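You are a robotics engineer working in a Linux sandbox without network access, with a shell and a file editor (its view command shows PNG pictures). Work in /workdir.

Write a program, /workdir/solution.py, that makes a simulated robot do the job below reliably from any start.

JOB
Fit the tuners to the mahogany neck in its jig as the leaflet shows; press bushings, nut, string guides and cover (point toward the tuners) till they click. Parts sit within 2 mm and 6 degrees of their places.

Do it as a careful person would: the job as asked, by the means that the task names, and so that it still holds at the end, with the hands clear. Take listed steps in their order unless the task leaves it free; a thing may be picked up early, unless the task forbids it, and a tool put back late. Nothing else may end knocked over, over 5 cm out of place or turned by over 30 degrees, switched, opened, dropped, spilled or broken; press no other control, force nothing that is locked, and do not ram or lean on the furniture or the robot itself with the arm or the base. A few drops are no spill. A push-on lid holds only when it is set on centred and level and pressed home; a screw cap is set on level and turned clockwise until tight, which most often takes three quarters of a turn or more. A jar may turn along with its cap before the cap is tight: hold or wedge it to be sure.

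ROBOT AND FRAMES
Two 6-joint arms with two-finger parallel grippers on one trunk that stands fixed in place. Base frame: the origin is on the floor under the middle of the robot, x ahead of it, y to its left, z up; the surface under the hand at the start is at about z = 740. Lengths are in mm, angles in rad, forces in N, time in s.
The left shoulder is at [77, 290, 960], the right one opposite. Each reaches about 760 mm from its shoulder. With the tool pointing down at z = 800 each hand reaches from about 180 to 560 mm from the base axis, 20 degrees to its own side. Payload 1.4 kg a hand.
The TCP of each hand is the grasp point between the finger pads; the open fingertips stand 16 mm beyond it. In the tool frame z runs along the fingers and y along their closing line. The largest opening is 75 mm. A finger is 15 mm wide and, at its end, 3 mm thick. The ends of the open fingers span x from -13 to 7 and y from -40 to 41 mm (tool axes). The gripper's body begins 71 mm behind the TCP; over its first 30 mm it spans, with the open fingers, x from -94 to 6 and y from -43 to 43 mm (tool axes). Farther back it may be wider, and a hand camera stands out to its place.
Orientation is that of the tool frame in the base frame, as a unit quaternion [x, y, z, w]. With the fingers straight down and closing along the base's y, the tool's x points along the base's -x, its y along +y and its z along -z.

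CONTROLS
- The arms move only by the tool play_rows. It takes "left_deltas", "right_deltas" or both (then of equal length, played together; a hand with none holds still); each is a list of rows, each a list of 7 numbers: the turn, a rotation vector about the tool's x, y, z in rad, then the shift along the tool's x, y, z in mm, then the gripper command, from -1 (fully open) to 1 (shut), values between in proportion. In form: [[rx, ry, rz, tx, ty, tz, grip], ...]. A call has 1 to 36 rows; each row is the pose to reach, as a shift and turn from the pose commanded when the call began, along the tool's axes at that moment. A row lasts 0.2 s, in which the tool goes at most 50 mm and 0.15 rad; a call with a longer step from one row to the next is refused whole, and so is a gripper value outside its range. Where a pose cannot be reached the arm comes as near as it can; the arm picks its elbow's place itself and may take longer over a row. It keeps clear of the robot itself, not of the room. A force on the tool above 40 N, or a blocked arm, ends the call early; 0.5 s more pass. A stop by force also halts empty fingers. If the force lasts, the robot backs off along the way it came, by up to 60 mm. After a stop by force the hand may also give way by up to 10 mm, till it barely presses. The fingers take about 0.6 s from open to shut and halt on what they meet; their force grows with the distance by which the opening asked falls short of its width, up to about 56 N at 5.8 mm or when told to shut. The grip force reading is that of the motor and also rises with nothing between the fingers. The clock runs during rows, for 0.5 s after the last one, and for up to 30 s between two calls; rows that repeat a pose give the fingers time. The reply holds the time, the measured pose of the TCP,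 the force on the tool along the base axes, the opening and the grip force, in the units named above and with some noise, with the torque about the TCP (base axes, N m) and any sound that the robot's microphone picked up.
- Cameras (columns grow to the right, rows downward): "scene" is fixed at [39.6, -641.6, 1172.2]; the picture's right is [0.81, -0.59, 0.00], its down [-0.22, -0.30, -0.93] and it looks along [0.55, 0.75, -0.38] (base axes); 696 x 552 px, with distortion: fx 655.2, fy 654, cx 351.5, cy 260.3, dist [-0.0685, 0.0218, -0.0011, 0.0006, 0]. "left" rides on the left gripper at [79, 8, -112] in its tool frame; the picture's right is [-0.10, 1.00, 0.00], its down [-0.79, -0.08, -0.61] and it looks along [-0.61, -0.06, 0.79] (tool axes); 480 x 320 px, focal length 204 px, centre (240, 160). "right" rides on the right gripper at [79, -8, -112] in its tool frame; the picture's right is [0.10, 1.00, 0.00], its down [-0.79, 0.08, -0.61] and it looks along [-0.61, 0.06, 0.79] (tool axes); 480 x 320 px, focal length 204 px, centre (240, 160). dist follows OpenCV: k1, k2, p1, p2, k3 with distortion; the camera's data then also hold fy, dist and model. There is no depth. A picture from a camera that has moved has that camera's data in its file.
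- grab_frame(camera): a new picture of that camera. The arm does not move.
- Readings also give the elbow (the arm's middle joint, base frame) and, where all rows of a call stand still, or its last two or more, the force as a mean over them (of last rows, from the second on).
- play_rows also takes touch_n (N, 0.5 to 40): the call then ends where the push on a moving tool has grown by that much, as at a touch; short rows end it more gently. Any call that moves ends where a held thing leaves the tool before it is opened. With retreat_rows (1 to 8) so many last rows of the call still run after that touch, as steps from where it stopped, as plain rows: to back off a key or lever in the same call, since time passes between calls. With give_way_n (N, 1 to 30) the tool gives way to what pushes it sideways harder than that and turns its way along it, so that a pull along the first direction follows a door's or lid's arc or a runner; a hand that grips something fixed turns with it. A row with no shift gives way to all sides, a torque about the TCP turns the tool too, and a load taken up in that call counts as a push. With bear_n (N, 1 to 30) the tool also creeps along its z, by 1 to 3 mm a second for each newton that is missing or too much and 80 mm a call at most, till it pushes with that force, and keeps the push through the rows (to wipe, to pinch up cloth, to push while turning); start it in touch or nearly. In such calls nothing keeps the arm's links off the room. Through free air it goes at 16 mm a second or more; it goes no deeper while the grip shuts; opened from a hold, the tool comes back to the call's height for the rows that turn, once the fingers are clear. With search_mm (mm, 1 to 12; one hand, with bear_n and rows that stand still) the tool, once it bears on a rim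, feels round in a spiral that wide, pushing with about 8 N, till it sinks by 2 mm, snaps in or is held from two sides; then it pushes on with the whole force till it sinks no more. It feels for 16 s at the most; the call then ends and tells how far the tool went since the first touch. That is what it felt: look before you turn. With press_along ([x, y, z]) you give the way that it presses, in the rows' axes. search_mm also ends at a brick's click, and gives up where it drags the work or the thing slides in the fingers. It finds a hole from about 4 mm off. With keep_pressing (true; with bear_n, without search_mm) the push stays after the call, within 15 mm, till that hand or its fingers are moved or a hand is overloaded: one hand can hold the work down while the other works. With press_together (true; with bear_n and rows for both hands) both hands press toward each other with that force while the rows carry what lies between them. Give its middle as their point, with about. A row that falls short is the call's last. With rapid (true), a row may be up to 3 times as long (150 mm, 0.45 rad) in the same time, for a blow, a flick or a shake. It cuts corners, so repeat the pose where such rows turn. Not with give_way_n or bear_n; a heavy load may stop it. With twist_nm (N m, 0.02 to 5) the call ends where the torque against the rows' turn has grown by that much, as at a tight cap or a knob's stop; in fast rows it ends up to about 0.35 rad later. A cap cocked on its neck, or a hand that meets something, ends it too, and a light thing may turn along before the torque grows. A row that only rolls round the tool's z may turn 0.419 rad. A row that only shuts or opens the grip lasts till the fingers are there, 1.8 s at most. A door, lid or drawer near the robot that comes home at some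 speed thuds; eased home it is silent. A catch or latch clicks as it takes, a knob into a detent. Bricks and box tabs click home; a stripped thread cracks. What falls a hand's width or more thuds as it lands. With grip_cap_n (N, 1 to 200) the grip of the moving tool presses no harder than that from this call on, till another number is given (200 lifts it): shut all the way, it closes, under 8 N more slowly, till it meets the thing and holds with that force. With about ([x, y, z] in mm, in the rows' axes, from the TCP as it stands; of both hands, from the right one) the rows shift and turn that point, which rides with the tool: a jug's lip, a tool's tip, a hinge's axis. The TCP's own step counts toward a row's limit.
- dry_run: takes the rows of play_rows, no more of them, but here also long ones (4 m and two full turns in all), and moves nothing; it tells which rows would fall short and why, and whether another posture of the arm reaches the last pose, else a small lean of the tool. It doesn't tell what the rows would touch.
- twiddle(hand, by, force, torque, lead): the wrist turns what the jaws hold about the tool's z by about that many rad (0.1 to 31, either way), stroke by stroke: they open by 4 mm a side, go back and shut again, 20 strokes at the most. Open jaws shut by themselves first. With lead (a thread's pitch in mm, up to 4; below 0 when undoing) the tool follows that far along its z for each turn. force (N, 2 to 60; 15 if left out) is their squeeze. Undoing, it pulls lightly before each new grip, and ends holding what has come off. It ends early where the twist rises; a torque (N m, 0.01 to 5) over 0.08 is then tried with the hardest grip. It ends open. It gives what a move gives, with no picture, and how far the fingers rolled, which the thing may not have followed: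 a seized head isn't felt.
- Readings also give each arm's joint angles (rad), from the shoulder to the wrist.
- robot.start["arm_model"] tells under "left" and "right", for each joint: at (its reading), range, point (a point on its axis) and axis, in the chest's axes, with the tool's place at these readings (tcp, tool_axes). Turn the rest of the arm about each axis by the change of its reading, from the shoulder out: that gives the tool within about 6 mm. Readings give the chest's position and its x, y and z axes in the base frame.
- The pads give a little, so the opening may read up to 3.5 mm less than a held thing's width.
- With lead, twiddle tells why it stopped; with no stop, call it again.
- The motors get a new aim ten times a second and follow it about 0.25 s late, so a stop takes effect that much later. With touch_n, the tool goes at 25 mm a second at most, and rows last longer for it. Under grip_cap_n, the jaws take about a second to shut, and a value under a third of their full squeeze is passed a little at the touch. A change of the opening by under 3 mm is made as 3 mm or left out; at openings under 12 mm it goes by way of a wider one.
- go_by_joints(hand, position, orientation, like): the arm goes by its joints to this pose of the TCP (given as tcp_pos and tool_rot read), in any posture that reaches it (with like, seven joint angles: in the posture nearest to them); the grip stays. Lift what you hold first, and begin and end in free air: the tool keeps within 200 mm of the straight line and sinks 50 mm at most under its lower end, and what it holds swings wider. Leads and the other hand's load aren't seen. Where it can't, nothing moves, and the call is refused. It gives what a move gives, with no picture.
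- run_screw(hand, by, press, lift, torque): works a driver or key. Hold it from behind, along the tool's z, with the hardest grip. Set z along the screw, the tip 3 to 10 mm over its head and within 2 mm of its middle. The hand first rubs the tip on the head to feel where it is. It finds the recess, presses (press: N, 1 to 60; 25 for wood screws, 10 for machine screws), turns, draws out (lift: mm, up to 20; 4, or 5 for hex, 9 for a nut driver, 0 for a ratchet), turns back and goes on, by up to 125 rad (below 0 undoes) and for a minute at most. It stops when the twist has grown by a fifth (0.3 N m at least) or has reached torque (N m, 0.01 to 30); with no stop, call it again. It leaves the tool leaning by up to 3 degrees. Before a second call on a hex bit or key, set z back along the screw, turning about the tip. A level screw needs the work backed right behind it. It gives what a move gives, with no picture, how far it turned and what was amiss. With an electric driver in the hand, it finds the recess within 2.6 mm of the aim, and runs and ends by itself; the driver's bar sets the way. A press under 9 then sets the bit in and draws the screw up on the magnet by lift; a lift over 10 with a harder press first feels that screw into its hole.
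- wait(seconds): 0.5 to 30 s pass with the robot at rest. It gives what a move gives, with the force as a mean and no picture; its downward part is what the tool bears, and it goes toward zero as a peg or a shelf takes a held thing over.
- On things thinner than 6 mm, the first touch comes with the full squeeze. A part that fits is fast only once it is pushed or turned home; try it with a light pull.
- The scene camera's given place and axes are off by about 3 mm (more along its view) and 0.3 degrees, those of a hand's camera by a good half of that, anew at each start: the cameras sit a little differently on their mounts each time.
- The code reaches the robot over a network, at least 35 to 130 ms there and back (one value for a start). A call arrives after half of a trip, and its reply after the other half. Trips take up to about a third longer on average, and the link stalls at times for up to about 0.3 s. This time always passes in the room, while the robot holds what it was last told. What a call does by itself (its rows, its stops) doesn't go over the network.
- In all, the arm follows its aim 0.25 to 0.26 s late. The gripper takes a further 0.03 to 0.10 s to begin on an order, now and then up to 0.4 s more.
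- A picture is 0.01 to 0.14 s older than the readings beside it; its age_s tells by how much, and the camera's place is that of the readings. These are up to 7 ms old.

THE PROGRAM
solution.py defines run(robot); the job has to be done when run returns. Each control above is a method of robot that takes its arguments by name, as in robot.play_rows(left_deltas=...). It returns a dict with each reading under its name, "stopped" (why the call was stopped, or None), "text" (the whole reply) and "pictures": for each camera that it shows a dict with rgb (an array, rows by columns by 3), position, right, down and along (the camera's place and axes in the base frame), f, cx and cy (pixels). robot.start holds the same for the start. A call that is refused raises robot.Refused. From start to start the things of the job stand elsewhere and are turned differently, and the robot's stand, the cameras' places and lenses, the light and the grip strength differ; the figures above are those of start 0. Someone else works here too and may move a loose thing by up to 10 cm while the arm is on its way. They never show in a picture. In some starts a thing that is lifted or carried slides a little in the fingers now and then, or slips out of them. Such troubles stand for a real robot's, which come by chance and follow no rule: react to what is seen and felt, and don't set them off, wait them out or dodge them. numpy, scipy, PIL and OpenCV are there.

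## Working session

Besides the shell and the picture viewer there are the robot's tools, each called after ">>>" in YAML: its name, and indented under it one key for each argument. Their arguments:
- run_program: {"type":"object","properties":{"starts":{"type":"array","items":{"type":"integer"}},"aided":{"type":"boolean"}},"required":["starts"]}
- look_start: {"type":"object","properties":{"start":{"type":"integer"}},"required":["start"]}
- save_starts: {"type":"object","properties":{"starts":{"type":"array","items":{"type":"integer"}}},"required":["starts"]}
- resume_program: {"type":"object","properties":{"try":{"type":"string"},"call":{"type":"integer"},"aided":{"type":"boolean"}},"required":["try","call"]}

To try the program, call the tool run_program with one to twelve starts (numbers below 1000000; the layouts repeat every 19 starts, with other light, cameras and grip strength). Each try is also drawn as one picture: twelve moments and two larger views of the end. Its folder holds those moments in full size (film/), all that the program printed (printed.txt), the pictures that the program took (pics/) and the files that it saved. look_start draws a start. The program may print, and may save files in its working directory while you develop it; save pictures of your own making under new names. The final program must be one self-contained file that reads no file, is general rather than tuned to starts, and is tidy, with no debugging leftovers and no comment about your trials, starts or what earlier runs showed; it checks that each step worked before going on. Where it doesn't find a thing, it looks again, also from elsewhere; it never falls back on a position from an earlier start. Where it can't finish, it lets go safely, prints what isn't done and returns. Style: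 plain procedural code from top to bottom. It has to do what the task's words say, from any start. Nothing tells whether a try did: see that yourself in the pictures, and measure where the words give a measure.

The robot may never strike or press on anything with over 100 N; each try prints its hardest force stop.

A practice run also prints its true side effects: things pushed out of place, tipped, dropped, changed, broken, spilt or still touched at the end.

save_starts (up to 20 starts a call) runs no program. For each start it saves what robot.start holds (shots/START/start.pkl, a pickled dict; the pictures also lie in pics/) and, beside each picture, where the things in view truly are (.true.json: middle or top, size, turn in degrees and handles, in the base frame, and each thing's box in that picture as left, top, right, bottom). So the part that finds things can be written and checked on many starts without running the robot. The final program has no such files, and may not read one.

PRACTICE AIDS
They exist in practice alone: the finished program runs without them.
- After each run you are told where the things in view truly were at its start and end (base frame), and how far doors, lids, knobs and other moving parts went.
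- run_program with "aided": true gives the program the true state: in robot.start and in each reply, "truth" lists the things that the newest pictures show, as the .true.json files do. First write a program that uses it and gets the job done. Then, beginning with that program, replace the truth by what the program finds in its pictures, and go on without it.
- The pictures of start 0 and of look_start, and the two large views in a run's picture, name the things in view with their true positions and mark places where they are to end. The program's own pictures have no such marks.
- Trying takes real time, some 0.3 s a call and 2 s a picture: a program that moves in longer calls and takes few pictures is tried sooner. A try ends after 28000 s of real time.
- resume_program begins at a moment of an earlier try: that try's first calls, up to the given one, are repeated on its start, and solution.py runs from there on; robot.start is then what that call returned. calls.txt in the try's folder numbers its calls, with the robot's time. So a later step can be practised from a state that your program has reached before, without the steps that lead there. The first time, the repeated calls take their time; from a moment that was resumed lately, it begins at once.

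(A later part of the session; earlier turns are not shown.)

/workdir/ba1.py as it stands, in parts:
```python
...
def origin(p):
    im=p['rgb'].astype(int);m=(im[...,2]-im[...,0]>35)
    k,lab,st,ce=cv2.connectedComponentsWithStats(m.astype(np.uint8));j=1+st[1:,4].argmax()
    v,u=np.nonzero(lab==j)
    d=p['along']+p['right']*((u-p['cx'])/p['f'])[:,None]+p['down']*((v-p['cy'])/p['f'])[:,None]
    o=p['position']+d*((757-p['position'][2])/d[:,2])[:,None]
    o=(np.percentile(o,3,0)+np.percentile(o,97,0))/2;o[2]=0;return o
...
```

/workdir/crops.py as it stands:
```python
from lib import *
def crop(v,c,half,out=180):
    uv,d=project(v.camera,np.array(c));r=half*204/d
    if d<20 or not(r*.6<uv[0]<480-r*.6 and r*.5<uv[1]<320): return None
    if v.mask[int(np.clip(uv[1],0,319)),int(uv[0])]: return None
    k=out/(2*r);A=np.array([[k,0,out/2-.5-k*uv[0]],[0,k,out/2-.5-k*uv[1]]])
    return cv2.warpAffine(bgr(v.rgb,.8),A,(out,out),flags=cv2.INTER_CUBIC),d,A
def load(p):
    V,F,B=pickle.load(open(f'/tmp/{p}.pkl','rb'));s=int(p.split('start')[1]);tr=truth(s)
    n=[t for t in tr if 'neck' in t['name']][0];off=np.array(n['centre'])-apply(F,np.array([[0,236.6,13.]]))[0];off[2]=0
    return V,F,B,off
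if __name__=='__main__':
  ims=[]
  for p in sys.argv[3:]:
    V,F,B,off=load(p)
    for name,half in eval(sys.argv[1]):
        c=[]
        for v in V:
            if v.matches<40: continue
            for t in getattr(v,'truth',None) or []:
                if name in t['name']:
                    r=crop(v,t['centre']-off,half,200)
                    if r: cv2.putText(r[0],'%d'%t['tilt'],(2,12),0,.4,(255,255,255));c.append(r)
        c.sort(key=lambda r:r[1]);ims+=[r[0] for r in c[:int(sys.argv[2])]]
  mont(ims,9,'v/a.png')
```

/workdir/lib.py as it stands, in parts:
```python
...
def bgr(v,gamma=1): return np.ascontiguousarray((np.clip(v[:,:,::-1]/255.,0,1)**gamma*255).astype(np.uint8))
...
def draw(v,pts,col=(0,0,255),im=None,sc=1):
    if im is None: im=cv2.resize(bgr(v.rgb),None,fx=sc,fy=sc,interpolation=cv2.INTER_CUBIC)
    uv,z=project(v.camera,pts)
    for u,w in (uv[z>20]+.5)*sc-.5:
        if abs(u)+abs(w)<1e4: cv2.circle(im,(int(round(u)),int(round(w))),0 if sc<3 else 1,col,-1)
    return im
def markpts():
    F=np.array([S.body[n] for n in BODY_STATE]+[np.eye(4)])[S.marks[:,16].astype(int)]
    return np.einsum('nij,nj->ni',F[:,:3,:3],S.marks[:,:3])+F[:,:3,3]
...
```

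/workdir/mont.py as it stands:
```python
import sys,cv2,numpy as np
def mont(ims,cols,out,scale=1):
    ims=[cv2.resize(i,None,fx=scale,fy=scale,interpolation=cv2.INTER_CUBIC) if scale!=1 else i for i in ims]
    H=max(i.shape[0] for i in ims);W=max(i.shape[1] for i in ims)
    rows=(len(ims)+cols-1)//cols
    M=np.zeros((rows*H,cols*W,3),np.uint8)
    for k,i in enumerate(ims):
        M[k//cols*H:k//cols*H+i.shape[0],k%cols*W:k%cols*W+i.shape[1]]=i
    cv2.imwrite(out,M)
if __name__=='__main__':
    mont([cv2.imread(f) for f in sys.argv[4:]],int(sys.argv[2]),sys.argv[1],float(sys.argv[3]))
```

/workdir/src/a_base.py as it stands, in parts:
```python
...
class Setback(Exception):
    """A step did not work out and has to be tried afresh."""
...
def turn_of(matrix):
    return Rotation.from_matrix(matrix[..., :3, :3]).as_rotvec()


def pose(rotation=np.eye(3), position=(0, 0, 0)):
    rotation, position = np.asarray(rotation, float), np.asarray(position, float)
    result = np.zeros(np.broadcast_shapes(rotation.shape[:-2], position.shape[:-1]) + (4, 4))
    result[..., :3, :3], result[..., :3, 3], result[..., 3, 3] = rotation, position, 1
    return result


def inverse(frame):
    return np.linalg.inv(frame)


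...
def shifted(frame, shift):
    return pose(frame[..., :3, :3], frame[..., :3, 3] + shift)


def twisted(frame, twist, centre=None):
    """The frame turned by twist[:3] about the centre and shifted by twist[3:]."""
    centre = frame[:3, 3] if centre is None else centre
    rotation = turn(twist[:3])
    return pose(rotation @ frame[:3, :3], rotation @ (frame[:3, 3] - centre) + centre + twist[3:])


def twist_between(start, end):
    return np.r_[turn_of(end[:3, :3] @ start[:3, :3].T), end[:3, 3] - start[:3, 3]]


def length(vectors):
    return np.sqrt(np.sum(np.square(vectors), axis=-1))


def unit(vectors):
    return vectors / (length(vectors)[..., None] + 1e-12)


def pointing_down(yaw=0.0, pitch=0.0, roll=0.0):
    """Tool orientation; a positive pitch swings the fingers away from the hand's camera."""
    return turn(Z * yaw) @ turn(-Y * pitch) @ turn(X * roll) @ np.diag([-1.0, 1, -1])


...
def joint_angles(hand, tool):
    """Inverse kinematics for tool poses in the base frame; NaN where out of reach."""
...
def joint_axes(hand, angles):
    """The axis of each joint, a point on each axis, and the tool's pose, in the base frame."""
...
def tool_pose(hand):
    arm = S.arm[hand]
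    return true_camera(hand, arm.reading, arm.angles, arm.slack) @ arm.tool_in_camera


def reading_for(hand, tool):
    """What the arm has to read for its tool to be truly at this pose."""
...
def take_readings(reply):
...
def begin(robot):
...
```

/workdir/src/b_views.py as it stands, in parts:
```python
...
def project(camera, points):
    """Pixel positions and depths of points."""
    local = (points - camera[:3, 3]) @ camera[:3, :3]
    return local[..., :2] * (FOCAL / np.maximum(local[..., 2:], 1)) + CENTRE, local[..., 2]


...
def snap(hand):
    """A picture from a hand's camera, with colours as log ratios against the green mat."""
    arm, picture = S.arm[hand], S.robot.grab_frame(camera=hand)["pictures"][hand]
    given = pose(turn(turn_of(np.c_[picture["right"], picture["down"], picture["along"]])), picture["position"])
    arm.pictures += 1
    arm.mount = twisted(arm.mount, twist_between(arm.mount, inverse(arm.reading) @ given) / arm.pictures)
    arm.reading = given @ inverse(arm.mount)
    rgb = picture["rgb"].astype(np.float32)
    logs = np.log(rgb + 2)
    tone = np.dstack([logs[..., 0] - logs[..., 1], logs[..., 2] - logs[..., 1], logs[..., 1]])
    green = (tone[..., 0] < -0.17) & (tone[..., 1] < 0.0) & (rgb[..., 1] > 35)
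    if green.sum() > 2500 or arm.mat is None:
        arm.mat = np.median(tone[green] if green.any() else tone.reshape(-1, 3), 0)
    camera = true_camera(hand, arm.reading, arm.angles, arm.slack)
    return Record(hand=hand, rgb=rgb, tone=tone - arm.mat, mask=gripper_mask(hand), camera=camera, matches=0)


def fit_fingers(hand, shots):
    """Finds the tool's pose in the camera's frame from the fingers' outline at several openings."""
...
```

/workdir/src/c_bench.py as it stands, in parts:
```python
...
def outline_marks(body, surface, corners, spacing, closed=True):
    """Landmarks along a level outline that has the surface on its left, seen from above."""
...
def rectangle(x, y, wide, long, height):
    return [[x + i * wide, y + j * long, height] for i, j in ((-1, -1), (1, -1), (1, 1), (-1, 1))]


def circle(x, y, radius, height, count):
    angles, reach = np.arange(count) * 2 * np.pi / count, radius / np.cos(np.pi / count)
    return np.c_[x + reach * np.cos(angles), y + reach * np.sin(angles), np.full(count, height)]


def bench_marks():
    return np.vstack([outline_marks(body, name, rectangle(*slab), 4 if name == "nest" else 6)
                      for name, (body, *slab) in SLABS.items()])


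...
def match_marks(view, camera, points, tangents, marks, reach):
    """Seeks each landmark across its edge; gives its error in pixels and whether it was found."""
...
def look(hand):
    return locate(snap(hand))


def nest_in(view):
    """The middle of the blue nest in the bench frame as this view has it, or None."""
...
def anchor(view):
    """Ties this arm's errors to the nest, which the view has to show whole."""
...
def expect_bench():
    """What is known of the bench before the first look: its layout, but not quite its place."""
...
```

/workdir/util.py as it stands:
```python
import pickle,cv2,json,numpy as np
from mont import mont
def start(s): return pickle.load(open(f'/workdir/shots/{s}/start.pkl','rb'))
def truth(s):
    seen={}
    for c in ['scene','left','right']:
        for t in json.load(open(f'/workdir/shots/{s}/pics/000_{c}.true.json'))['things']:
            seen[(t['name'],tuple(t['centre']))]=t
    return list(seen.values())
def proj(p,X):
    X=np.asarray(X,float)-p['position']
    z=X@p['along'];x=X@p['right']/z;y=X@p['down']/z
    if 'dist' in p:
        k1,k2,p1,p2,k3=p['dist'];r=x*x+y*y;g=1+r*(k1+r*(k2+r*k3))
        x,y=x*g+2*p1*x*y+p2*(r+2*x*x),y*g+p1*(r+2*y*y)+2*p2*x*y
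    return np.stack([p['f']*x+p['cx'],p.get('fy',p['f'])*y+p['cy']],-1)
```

View /workdir/v/a.png

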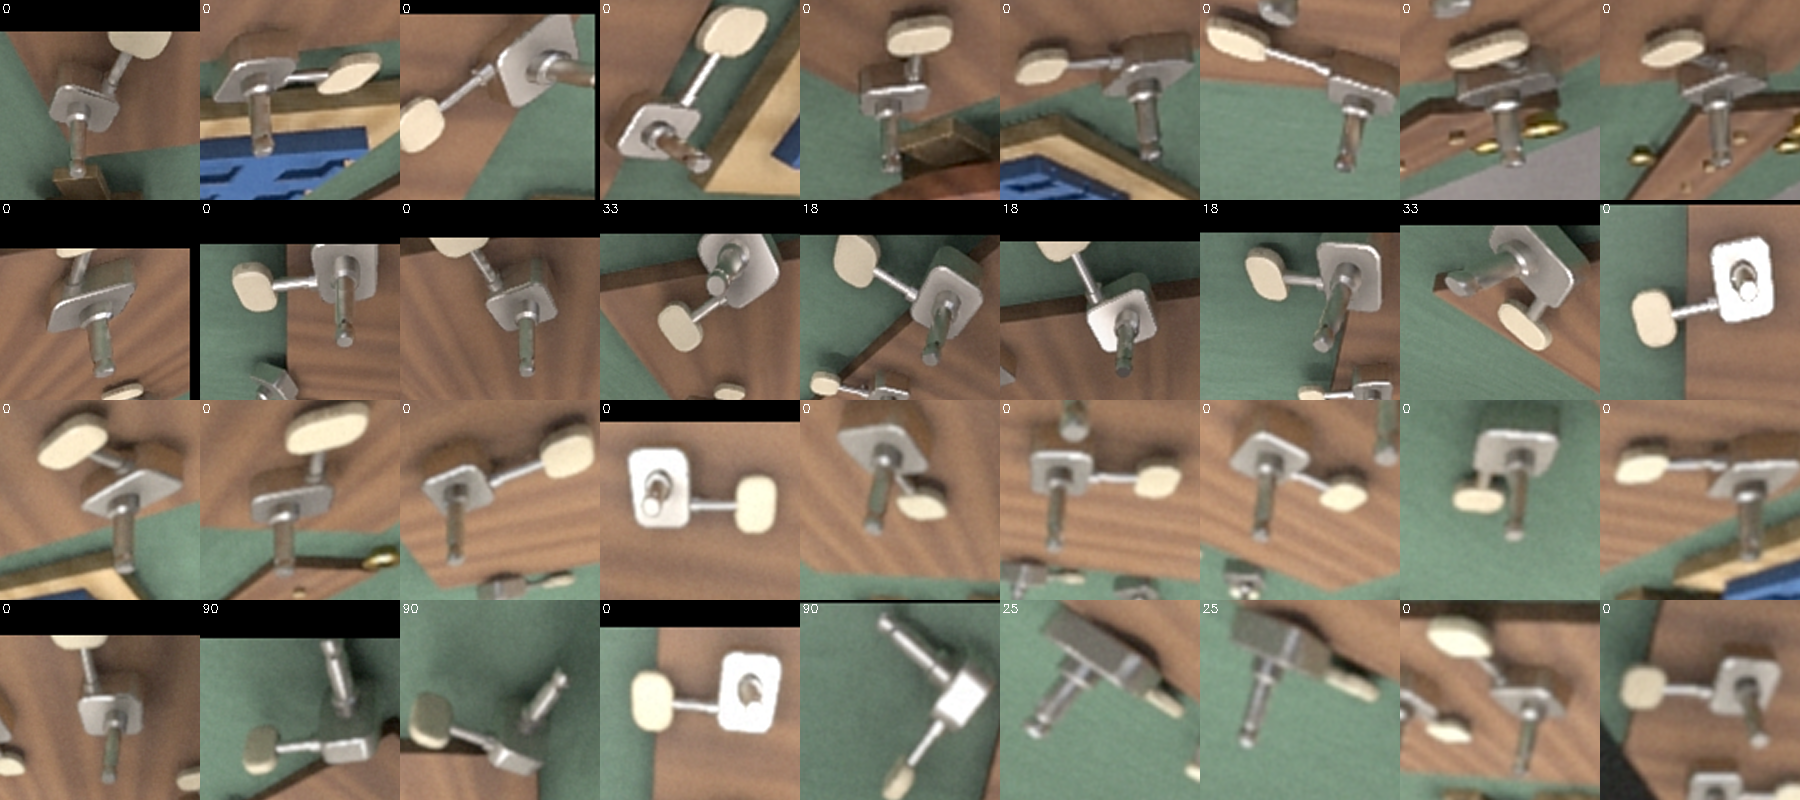

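View /workdir/v/b.png

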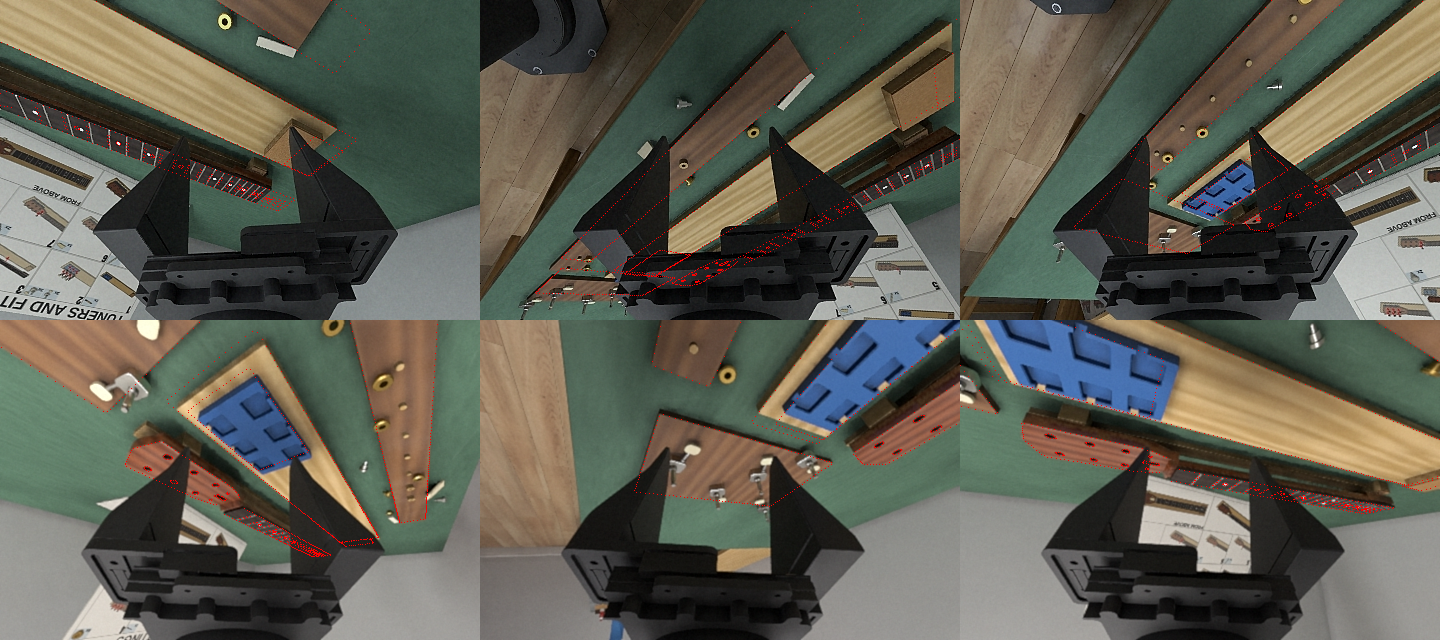

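```bash
cd /workdir; cat > src/e_motion.py <<'E'


# ---------------------------------------------------------------- moving the arms

LAG = np.array([0.005, 0.010, 0.007, 0.006, 0.007, 0.008])  # how far each joint trails its command
CLEAR_HEIGHT = 850.0
PARKED = {"left": pose(pointing_down(0.6), (250, 500, 930)), "right": pose(pointing_down(-0.6), (250, -520, 930))}


def other(hand):
    return HANDS[hand == "left"]


def reach_cost(hand, tools):
    """How awkward these tool poses are for the arm; infinite where it can't take them."""
    angles = joint_angles(hand, shifted(tools, S.origin))
    offsets = S.state[ARM_STATE[hand]][:6]
    room = np.minimum(angles - offsets - LOWER, UPPER - angles + offsets).min(-1)
    cost = 8 * np.maximum(1.15 - angles[..., 2], 0) ** 2 + 6 * np.maximum(0.3 - room, 0) ** 2
    return np.where((room > 0.06) & (angles[..., 2] > 0.62), cost, np.inf)


def with_lag(hand, reading, angles, lag):
    axes, points, _ = joint_axes(hand, angles)
    return twisted(reading, lag @ np.c_[axes, np.cross(axes, reading[:3, 3] - points)])


def rows_for(hand, start, commands):
    steps = inverse(start) @ np.array(commands)
    return np.c_[turn_of(steps), steps[:, :3, 3], np.full(len(steps), S.arm[hand].grip)].tolist()


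def play(hand, rows, **options):
    reply = S.robot.play_rows(**{hand + "_deltas": rows}, **options)
    take_readings(reply)
    return reply


def follow(hand, readings, **options):
    """Leads the arm through these readings, allowing for the friction in its joints."""
    arm = S.arm[hand]
    path = joint_angles(hand, np.array([arm.reading, *readings]))
    path = np.where(np.isnan(path), arm.angles, path)
    lag, commands = arm.lag, []
    for reading, before, angles in zip(readings, path, path[1:]):
        pull = np.clip(abs(angles - before) / 0.002 - 0.3, 0, 1)
        lag = lag + pull * (LAG * np.sign(angles - before) - lag)
        commands.append(with_lag(hand, reading, angles, lag))
    reply = play(hand, rows_for(hand, with_lag(hand, arm.reading, path[0], arm.lag), commands), **options)
    short = np.nan_to_num(path[-1] - joint_angles(hand, arm.reading))
    arm.lag = np.clip(lag + short * np.exp(-abs(path[-1] - path[0]) / 0.1), -1.6 * LAG, 1.6 * LAG)
    return reply


def straight(start, end, pace):
    twist = twist_between(start, end)
    count = int(max(length(twist[3:]) / pace, length(twist[:3]) / min(0.1, pace / 100))) + 1
    return [twisted(start, twist * k / count) for k in range(1, count + 1)]


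def glide(hand, tool, pace=20.0, **options):
    """Moves the tool straight to a pose, at so many mm a row."""
    readings = straight(S.arm[hand].reading, reading_for(hand, tool), pace)
    for first in range(0, len(readings), 36):
        reply = follow(hand, readings[first:first + 36], **options)
        if reply["stopped"]:
            break
    return reply


def settle(hand, tool, within=0.6, tries=4, pace=20.0):
    """Moves the tool to a pose and corrects it until the readings agree."""
    for _ in range(tries):
        stopped = glide(hand, tool, pace)["stopped"]
        miss = twist_between(tool_pose(hand), tool)
        if stopped or (length(miss[3:]) < within and length(miss[:3]) < 0.015 + 0.005 * within):
            break
    if stopped or length(miss[3:]) > within + 6:
        raise Setback(f"the {hand} hand didn't get to its place")


def rise(hand, height=CLEAR_HEIGHT):
    """Lifts the tool, drawing it toward the shoulder where the arm is too short."""
    tool = tool_pose(hand)
    if tool[2, 3] < height - 8:
        glide(hand, above(hand, tool, height))


def above(hand, tool, height):
    """The nearest pose at this height over a tool pose that the arm can take."""
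    inward = unit((np.array([60, 300 * SIDE[hand], 0]) - S.origin - tool[:3, 3]) * [1, 1, 0])
    lifted = shifted(tool, Z * max(height - tool[2, 3], 0))
    options = np.array([twisted(lifted, np.r_[np.cross(Z, inward) * lean, inward * back])
                        for back in (0, 10, 25, 50) for lean in (0, 0.1, 0.2, 0.35)])
    return options[np.argmin(np.minimum(reach_cost(hand, options), 50) + 0.3 * np.arange(len(options)))]


def sweep(hand, tool, pace=30.0):
    """Swings the arm through free air by its joints, never lower than on a straight line."""
    arm, goal = S.arm[hand], reading_for(hand, tool)
    start, end = arm.angles, joint_angles(hand, goal)
    if np.isnan(end).any():
        raise Setback(f"a place is out of the {hand} arm's reach")
    shares = np.linspace(0, 1, 41)
    path = np.array([joint_axes(hand, start + share * (end - start))[2] for share in shares])
    misfit = twist_between(path[0], arm.reading), twist_between(path[-1], goal)
    path = np.array([twisted(step, (1 - share) * misfit[0] + share * misfit[1]) for step, share in zip(path, shares)])
    path[:, 2, 3] = np.maximum(path[:, 2, 3], np.linspace(path[0, 2, 3], path[-1, 2, 3], 41))
    effort = np.maximum(length(np.diff(path[:, :3, 3], axis=0)) / pace, length(turn_of(inverse(path[:-1]) @ path[1:])) / (pace / 260))
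    effort = np.r_[0, np.cumsum(effort + 1e-9)]
    count = int(effort[-1]) + 1
    places = np.interp(np.arange(1, count + 1) * effort[-1] / count, effort, np.arange(41))
    readings = [twisted(path[k], (place - k) * twist_between(path[k], path[k + 1]))
                for place, k in zip(places, np.minimum(places.astype(int), 39))]
    for first in range(0, count, 24):
        if follow(hand, readings[first:first + 24])["stopped"]:
            raise Setback(f"the {hand} arm was stopped on its way")


def park(hand):
    if length(S.arm[hand].reading[:3, 3] - PARKED[hand][:3, 3]) > 60:
        rise(hand)
        sweep(hand, shifted(PARKED[hand], -S.origin))


def travel(hand, tool, height=CLEAR_HEIGHT, pace=30.0):
    """Takes the tool up, across and down to a pose, with the other arm out of the way."""
    park(other(hand))
    rise(hand, height)
    sweep(hand, above(hand, tool, height), pace)
    settle(hand, tool, within=5, tries=2)


def can_reach(hand, tools):
    """Asks the robot whether the arm gets through these poses without meeting the robot's body."""
    arm, readings = S.arm[hand], [reading_for(hand, tool) for tool in tools]
    halfway = joint_axes(hand, (arm.angles + np.nan_to_num(joint_angles(hand, readings[0]))) / 2)[2]
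    halfway[2, 3] = max(halfway[2, 3], CLEAR_HEIGHT)
    reply = S.robot.dry_run(**{hand + "_deltas": rows_for(hand, arm.reading, [halfway] + readings)})
    return "fall short" not in reply["text"]


def set_fingers(hand, width, **options):
    """Opens or shuts the fingers to a width; 0 shuts them with force."""
    S.arm[hand].grip = float(np.clip(1 - width / 37.5, -1, 1))
    return play(hand, [[0, 0, 0, 0, 0, 0, S.arm[hand].grip]] * 2, **options)


def viewpoint(hand, target, distance, yaw=None, steepness=18 * DEG):
    """A tool pose from which the camera sees the target from this far, well ahead of the fingers."""
    outward = target + S.origin - [60, 300 * SIDE[hand], 0]
    wanted = np.arctan2(outward[1], outward[0]) if yaw is None else yaw
    options, costs = [], []
    for swing in np.arange(-90, 91, 15) * DEG:
        for pitch in np.arange(-20, 41, 10) * DEG:
            rotation = pointing_down(wanted + swing, pitch)
            sight = rotation @ [-np.sin(steepness), 0, np.cos(steepness)]
            options.append(pose(rotation, target - distance * sight - rotation @ S.arm[hand].mount[:3, 3]))
            costs.append(abs(swing) + 2 * abs(pitch))
    options = np.array(options)
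    options[:, 2, 3] = np.maximum(options[:, 2, 3], 825)
    nearness = np.maximum(170 - (options @ S.arm[hand].mount)[:, 0, 3] - S.origin[0], 0) / 20
    costs = costs + reach_cost(hand, options) + nearness
    return options[np.argmin(costs)], np.min(costs)
E
cat > src/f_survey.py <<'E'


# ---------------------------------------------------------------- getting to know the bench

def view_of(hand, target, distance, **options):
    tool, cost = viewpoint(hand, np.array(target, float), distance, **options)
    if np.isinf(cost):
        raise Setback(f"the {hand} camera can't get there")
    travel(hand, tool)
    return look(hand)


def nest_sides_found(view):
    """How many of the nest's sides lie in the picture just where they should."""
    marks = outline_marks(None, "nest", rectangle(*SLABS["nest"][1:]), 4)
    error, found = match_marks(view, view.camera, marks[:, :3], marks[:, 3:6], marks, np.full(len(marks), 3.0))
    return sum(np.mean((found & (abs(error) < 1))[marks[:, 3:6] @ way > 0.9]) > 0.35 for way in (X, Y, -X, -Y))


def find_nest(hand, first):
    """Looks for the nest, centres the camera on it and ties the arm to the bench."""
    for guess in ((0, 0), (0, 0), (-100, -100), (-100, 100), (100, 100), (100, -100)):
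        target = np.r_[guess, 762.0]
        for _ in range(4):
            travel(hand, viewpoint(hand, target, 290, steepness=15 * DEG)[0])
            view = snap(hand)
            middle = nest_in(view)
            if middle is None or length(middle[:2] - target[:2]) < 35:
                break
            target[:2] = middle[:2]
        if middle is None:
            continue
        if first:
            S.origin = S.origin + middle
            view.camera = shifted(view.camera, -middle)
        saved = S.state.copy(), S.spread.copy(), dict(S.body)
        if nest_sides_found(anchor(view)) == 4:
            return view
        S.state, S.spread, S.body = saved
    raise Setback("the nest wasn't found")


def measure_fingers(hand):
    """Sees the fingers against the bench at three openings."""
    shots = []
    for width in (75, 45, 20):
        set_fingers(hand, width)
        shots.append((snap(hand), S.arm[hand].width))
    fit_fingers(hand, shots)
E
cat > rec.py <<'E'
# development: a stand-in for the robot that records every call
import pickle,time,zlib
class Tape:
    def __init__(s,robot):
        s.r=robot;s.start=robot.start;s.Refused=robot.Refused;s.calls=[];s.truth=robot.start.get('truth')
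    def __getattr__(s,name):
        f=getattr(s.r,name)
        def g(**k):
            r=f(**k);s.calls.append((name,k,r))
            if r.get('truth'): s.truth=r['truth']
            return r
        return g
    def save(s,**more): pickle.dump(dict(start=s.start,calls=s.calls,**more),open('tape.pkl','wb'))
E
cat >> lib.py <<'E'
def slim(v): return Record(**{**vars(v),'rgb':v.rgb.astype(np.uint8),'tone':None,'mat':S.arm[v.hand].mat if not hasattr(v,'mat') else v.mat})
def fat(v):
    rgb=v.rgb.astype('f4');l=np.log(rgb+2)
    return Record(**{**vars(v),'rgb':rgb,'tone':np.dstack([l[...,0]-l[...,1],l[...,2]-l[...,1],l[...,1]])-v.mat})
def extra(r): return [l for l in r['text'].split('\n') if not l.startswith(('left_','right_','chest','time_s','left joints','right joints','head pan','truth'))]
E
sed -i 's/return Record(hand=hand, rgb=rgb, tone=tone - arm.mat, mask=gripper_mask(hand), camera=camera, matches=0)/return Record(hand=hand, rgb=rgb, tone=tone - arm.mat, mat=arm.mat, mask=gripper_mask(hand), camera=camera, matches=0)/' src/b_views.py
cat > solution.py <<'E'
import os;os.environ['OMP_NUM_THREADS']='1';os.environ['OPENBLAS_NUM_THREADS']='1'
import sys;sys.path.insert(0,'/workdir')
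from lib import *
from rec import Tape
def run(robot):
    robot=Tape(robot);begin(robot);expect_bench();V=[];t0=time.time()
    def keep(v,tag):
        v=slim(v);v.tag=tag;v.truth=robot.truth;v.tool=tool_pose(v.hand);V.append(v)
    try:
        for hand,spots in (('right',[(0,-110),(-130,-150),(-130,-270),(0,-260),(130,-270),(130,-140),(120,20),(-130,-30)]),('left',[(130,130),(130,300),(110,460),(0,480),(-130,450),(-130,330),(-130,210),(-130,90)])):
            keep(find_nest(hand,hand=='right'),'nest');measure_fingers(hand)
            for x,y in spots:
                try: keep(view_of(hand,(x,y,750),210),'survey')
                except Setback as e: print(x,y,e,extra(S.reply))
    finally:
        pickle.dump(dict(V=V,body=S.body,origin=S.origin),open('views.pkl','wb'))
        print(S.origin,len(robot.calls),'%.0fs'%(time.time()-t0),' '.join('%d'%(10*getattr(v,'share',0)) for v in V))
E
python -c "import lib"
```

```text
(no output)
```

>>> run_program:
  starts: [0,9,2]
  aided: true

```text
start 0: the program ran to its end; ended at 87 s after 92 calls; force stops 0; side effects: none; picture: runs/008_start0/film.png
truly, at the start (base frame, mm): mahogany neck middle [605.0, 210.0, 777.0], turned -89.0 degrees; bass side tuner middle [390.0, -178.0, 767.0], turned -9.0 degrees; bass side tuner middle [501.0, -172.0, 767.0], turned 24.0 degrees; bass side tuner middle [565.0, -140.0, 767.0], turned -104.0 degrees; treble side tuner middle [362.0, -264.0, 767.0], turned -27.0 degrees; treble side tuner middle [474.0, -252.0, 767.0], turned -153.0 degrees; treble side tuner middle [578.0, -270.0, 767.0], turned 39.0 degrees; tuner bushing middle [352.0, 190.0, 753.0], turned 86.0 degrees; tuner bushing middle [398.0, 351.0, 744.0], turned 168.0 degrees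; tuner bushing middle [396.0, -75.0, 744.0], turned -90.0 degrees; tuner bushing middle [382.0, 43.0, 753.0], turned 158.0 degrees; tuner bushing middle [392.0, 246.0, 746.0], turned 94.0 degrees; tuner bushing middle [375.0, -12.0, 753.0], turned -56.0 degrees; bone nut middle [395.0, 410.0, 742.0], turned 178.0 degrees; truss rod cover middle [332.0, 259.0, 751.0], turned 0.0 degrees; string guide middle [317.0, 328.0, 744.0], turned 25.0 degrees
truly, at the end (base frame, mm): mahogany neck middle [605.0, 210.0, 777.0], turned -89.0 degrees; bass side tuner middle [390.0, -178.0, 767.0], turned -9.0 degrees; bass side tuner middle [501.0, -172.0, 767.0], turned 24.0 degrees; bass side tuner middle [565.0, -140.0, 767.0], turned -104.0 degrees; treble side tuner middle [362.0, -264.0, 767.0], turned -27.0 degrees; treble side tuner middle [474.0, -252.0, 767.0], turned -153.0 degrees; treble side tuner middle [578.0, -270.0, 767.0], turned 39.0 degrees; tuner bushing middle [352.0, 190.0, 753.0], turned 86.0 degrees; tuner bushing middle [398.0, 351.0, 744.0], turned 168.0 degrees; tuner bushing middle [396.0, -75.0, 744.0], turned -90.0 degrees; tuner bushing middle [382.0, 43.0, 753.0], turned 158.0 degrees; tuner bushing middle [392.0, 246.0, 746.0], turned 94.0 degrees; tuner bushing middle [375.0, -12.0, 753.0], turned -56.0 degrees; bone nut middle [395.0, 410.0, 742.0], turned 178.0 degrees; truss rod cover middle [332.0, 259.0, 751.0], turned 0.0 degrees; string guide middle [317.0, 328.0, 744.0], turned 25.0 degrees
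[485.28 -19.43   0.  ] 92 29s 8 8 9 8 8 6 7 9 8 8 7 10 7 7 9 8 9 9

start 9: the program ran to its end; ended at 90 s after 92 calls; force stops 0; side effects: none; picture: runs/008_start9/film.png
truly, at the start (base frame, mm): mahogany neck middle [661.0, 160.0, 777.0], turned -90.0 degrees; bass side tuner middle [462.0, -184.0, 767.0], turned 70.0 degrees; bass side tuner middle [542.0, -220.0, 767.0], turned -95.0 degrees; bass side tuner middle [638.0, -207.0, 767.0], turned -46.0 degrees; treble side tuner middle [459.0, -293.0, 767.0], turned -35.0 degrees; treble side tuner middle [555.0, -276.0, 767.0], turned -175.0 degrees; treble side tuner middle [626.0, -357.0, 762.0], turned -155.0 degrees; tuner bushing middle [418.0, 195.0, 753.0], turned 150.0 degrees; tuner bushing middle [406.0, 226.0, 754.0], turned 86.0 degrees; tuner bushing middle [409.0, 115.0, 753.0], turned 93.0 degrees; tuner bushing middle [435.0, -25.0, 753.0], turned 5.0 degrees; tuner bushing middle [394.0, -24.0, 753.0], turned -77.0 degrees; tuner bushing middle [398.0, -80.0, 753.0], turned 77.0 degrees; bone nut middle [387.0, 370.0, 751.0], turned -179.0 degrees; truss rod cover middle [441.0, 280.0, 751.0], turned 140.0 degrees; string guide middle [449.0, 164.0, 748.0], turned 16.0 degrees
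truly, at the end (base frame, mm): mahogany neck middle [661.0, 160.0, 777.0], turned -90.0 degrees; bass side tuner middle [462.0, -184.0, 767.0], turned 70.0 degrees; bass side tuner middle [542.0, -220.0, 767.0], turned -95.0 degrees; bass side tuner middle [638.0, -207.0, 767.0], turned -46.0 degrees; treble side tuner middle [459.0, -293.0, 767.0], turned -35.0 degrees; treble side tuner middle [555.0, -276.0, 767.0], turned -175.0 degrees; treble side tuner middle [626.0, -357.0, 762.0], turned -155.0 degrees; tuner bushing middle [418.0, 195.0, 753.0], turned 150.0 degrees; tuner bushing middle [406.0, 226.0, 754.0], turned 86.0 degrees; tuner bushing middle [409.0, 115.0, 753.0], turned 93.0 degrees; tuner bushing middle [435.0, -25.0, 753.0], turned 5.0 degrees; tuner bushing middle [394.0, -24.0, 753.0], turned -77.0 degrees; tuner bushing middle [398.0, -80.0, 753.0], turned 77.0 degrees; bone nut middle [387.0, 370.0, 751.0], turned -179.0 degrees; truss rod cover middle [441.0, 280.0, 751.0], turned 140.0 degrees; string guide middle [377.0, 163.0, 748.0], turned 170.0 degrees
[537.48 -66.75   0.  ] 92 30s 9 8 8 8 8 3 7 9 8 8 7 10 8 7 8 7 8 8

start 2: the program ran to its end; ended at 82 s after 92 calls; force stops 0; side effects: none; picture: runs/008_start2/film.png
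truly, at the start (base frame, mm): mahogany neck middle [483.0, 54.0, 777.0], turned -89.0 degrees; bass side tuner middle [189.0, -406.0, 761.0], turned 96.0 degrees; bass side tuner middle [268.0, -287.0, 767.0], turned -23.0 degrees; bass side tuner middle [509.0, -311.0, 758.0], turned -26.0 degrees; treble side tuner middle [252.0, -386.0, 767.0], turned -178.0 degrees; treble side tuner middle [345.0, -394.0, 767.0], turned 90.0 degrees; treble side tuner middle [463.0, -431.0, 767.0], turned -159.0 degrees; tuner bushing middle [246.0, 16.0, 744.0], turned -74.0 degrees; tuner bushing middle [247.0, -118.0, 744.0], turned 151.0 degrees; tuner bushing middle [229.0, 106.0, 753.0], turned 141.0 degrees; tuner bushing middle [182.0, -117.0, 746.0], turned 107.0 degrees; tuner bushing middle [212.0, -167.0, 753.0], turned -90.0 degrees; tuner bushing middle [179.0, -181.0, 744.0], turned -90.0 degrees; bone nut middle [214.0, 244.0, 751.0], turned 86.0 degrees; truss rod cover middle [176.0, 192.0, 746.0], turned -119.0 degrees; string guide middle [243.0, 180.0, 744.0], turned 127.0 degrees
truly, at the end (base frame, mm): mahogany neck middle [483.0, 54.0, 777.0], turned -89.0 degrees; bass side tuner middle [189.0, -406.0, 761.0], turned 96.0 degrees; bass side tuner middle [268.0, -287.0, 767.0], turned -23.0 degrees; bass side tuner middle [509.0, -311.0, 758.0], turned -26.0 degrees; treble side tuner middle [252.0, -386.0, 767.0], turned -178.0 degrees; treble side tuner middle [345.0, -394.0, 767.0], turned 90.0 degrees; treble side tuner middle [463.0, -431.0, 767.0], turned -159.0 degrees; tuner bushing middle [247.0, -118.0, 744.0], turned 151.0 degrees; tuner bushing middle [182.0, -117.0, 746.0], turned 107.0 degrees; tuner bushing middle [212.0, -167.0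, 753.0], turned -90.0 degrees; tuner bushing middle [179.0, -181.0, 744.0], turned -90.0 degrees; fittings board middle [212.0, 20.0, 748.0], turned -90.0 degrees; neck jig middle [342.0, 71.0, 755.0], turned -90.0 degrees; tuner board middle [345.0, -355.0, 744.0], turned -90.0 degrees; neck cradle middle [483.0, 54.0, 752.0], turned -89.0 degrees
[ 327.48 -176.01    0.  ] 92 29s 9 8 8 8 10 8 8 9 9 8 8 8 10 8 8 9 9 8
```

```bash
cd /workdir; cat > t.py <<'E'
from lib import *
D=pickle.load(open('runs/008_start9/views.pkl','rb'));S.body=D['body'];S.marks=bench_marks()
mont([draw(v,markpts())[:230] for v in D['V'][:16]],4,'v/a.png')
E
python t.py
```

```text
(no output)
```

View /workdir/v/a.png

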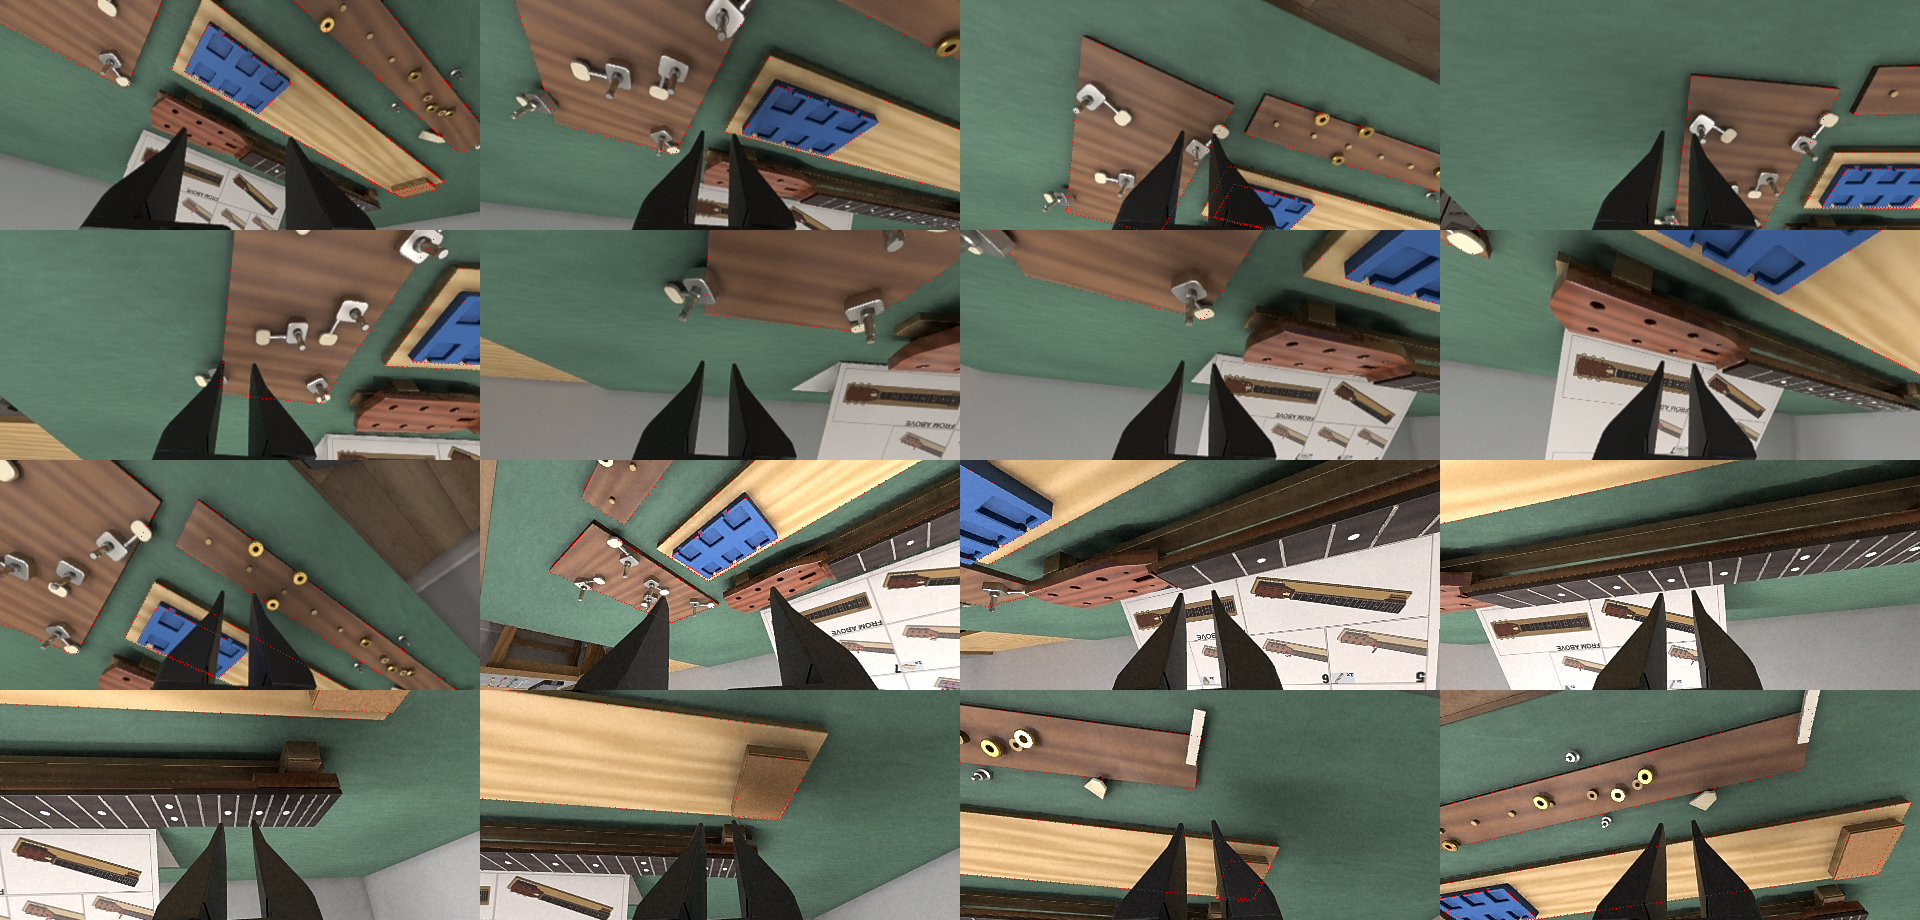

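```bash
cd /workdir; cat > t.py <<'E'
from lib import *
from crops import load
pan=[]
for p in ['005_start10','005_start17','004_start2','004_start1']:
    V,F,B,off=load(p)
    for names,half in ((['bushing'],7),(['guide'],7),(['cover','nut'],14),(['tuner'],22),(['none'],0)):
        im=np.zeros((400,360,3),np.uint8)
        for v in V:
            if v.matches<40: continue
            m=np.zeros((320,480),np.uint8)
            for t in getattr(v,'truth',None) or []:
                if any(t['name'].endswith(n) for n in names):
                    uv,d=project(v.camera,t['centre']-off)
                    if 20<d<170 and abs(uv).max()<900: cv2.circle(m,(int(uv[0]),int(uv[1])),int(half*204/d),1,-1)
            if half==0: m[:130:5,::5]=1
            m=(m>0)&(v.mask==0);c=v.tone[m];col=bgr(v.rgb)[m]
            u=np.clip((c[:,0]+.4)*200,0,359).astype(int)
            im[np.clip((.7-c[:,1])*100,0,199).astype(int),u]=col;im[200+np.clip((1.3-c[:,2])*60,0,199).astype(int),u]=col
        for a in np.arange(0,1.4,.25): im[:,int((a+.4)*200)]|=40
        for b in (.5,.25,0,-.25,-.5,-.75): im[int((.7-b)*100)]|=40
        for w in (1,.5,0,-.5,-1,-1.5): im[200+int((1.3-w)*60)]|=40
        im[70]|=90;im[278]|=90;im[:,80]|=90
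        pan.append(im)
mont(pan,5,'v/a.png')
E
python t.py
```

```text
(no output)
```

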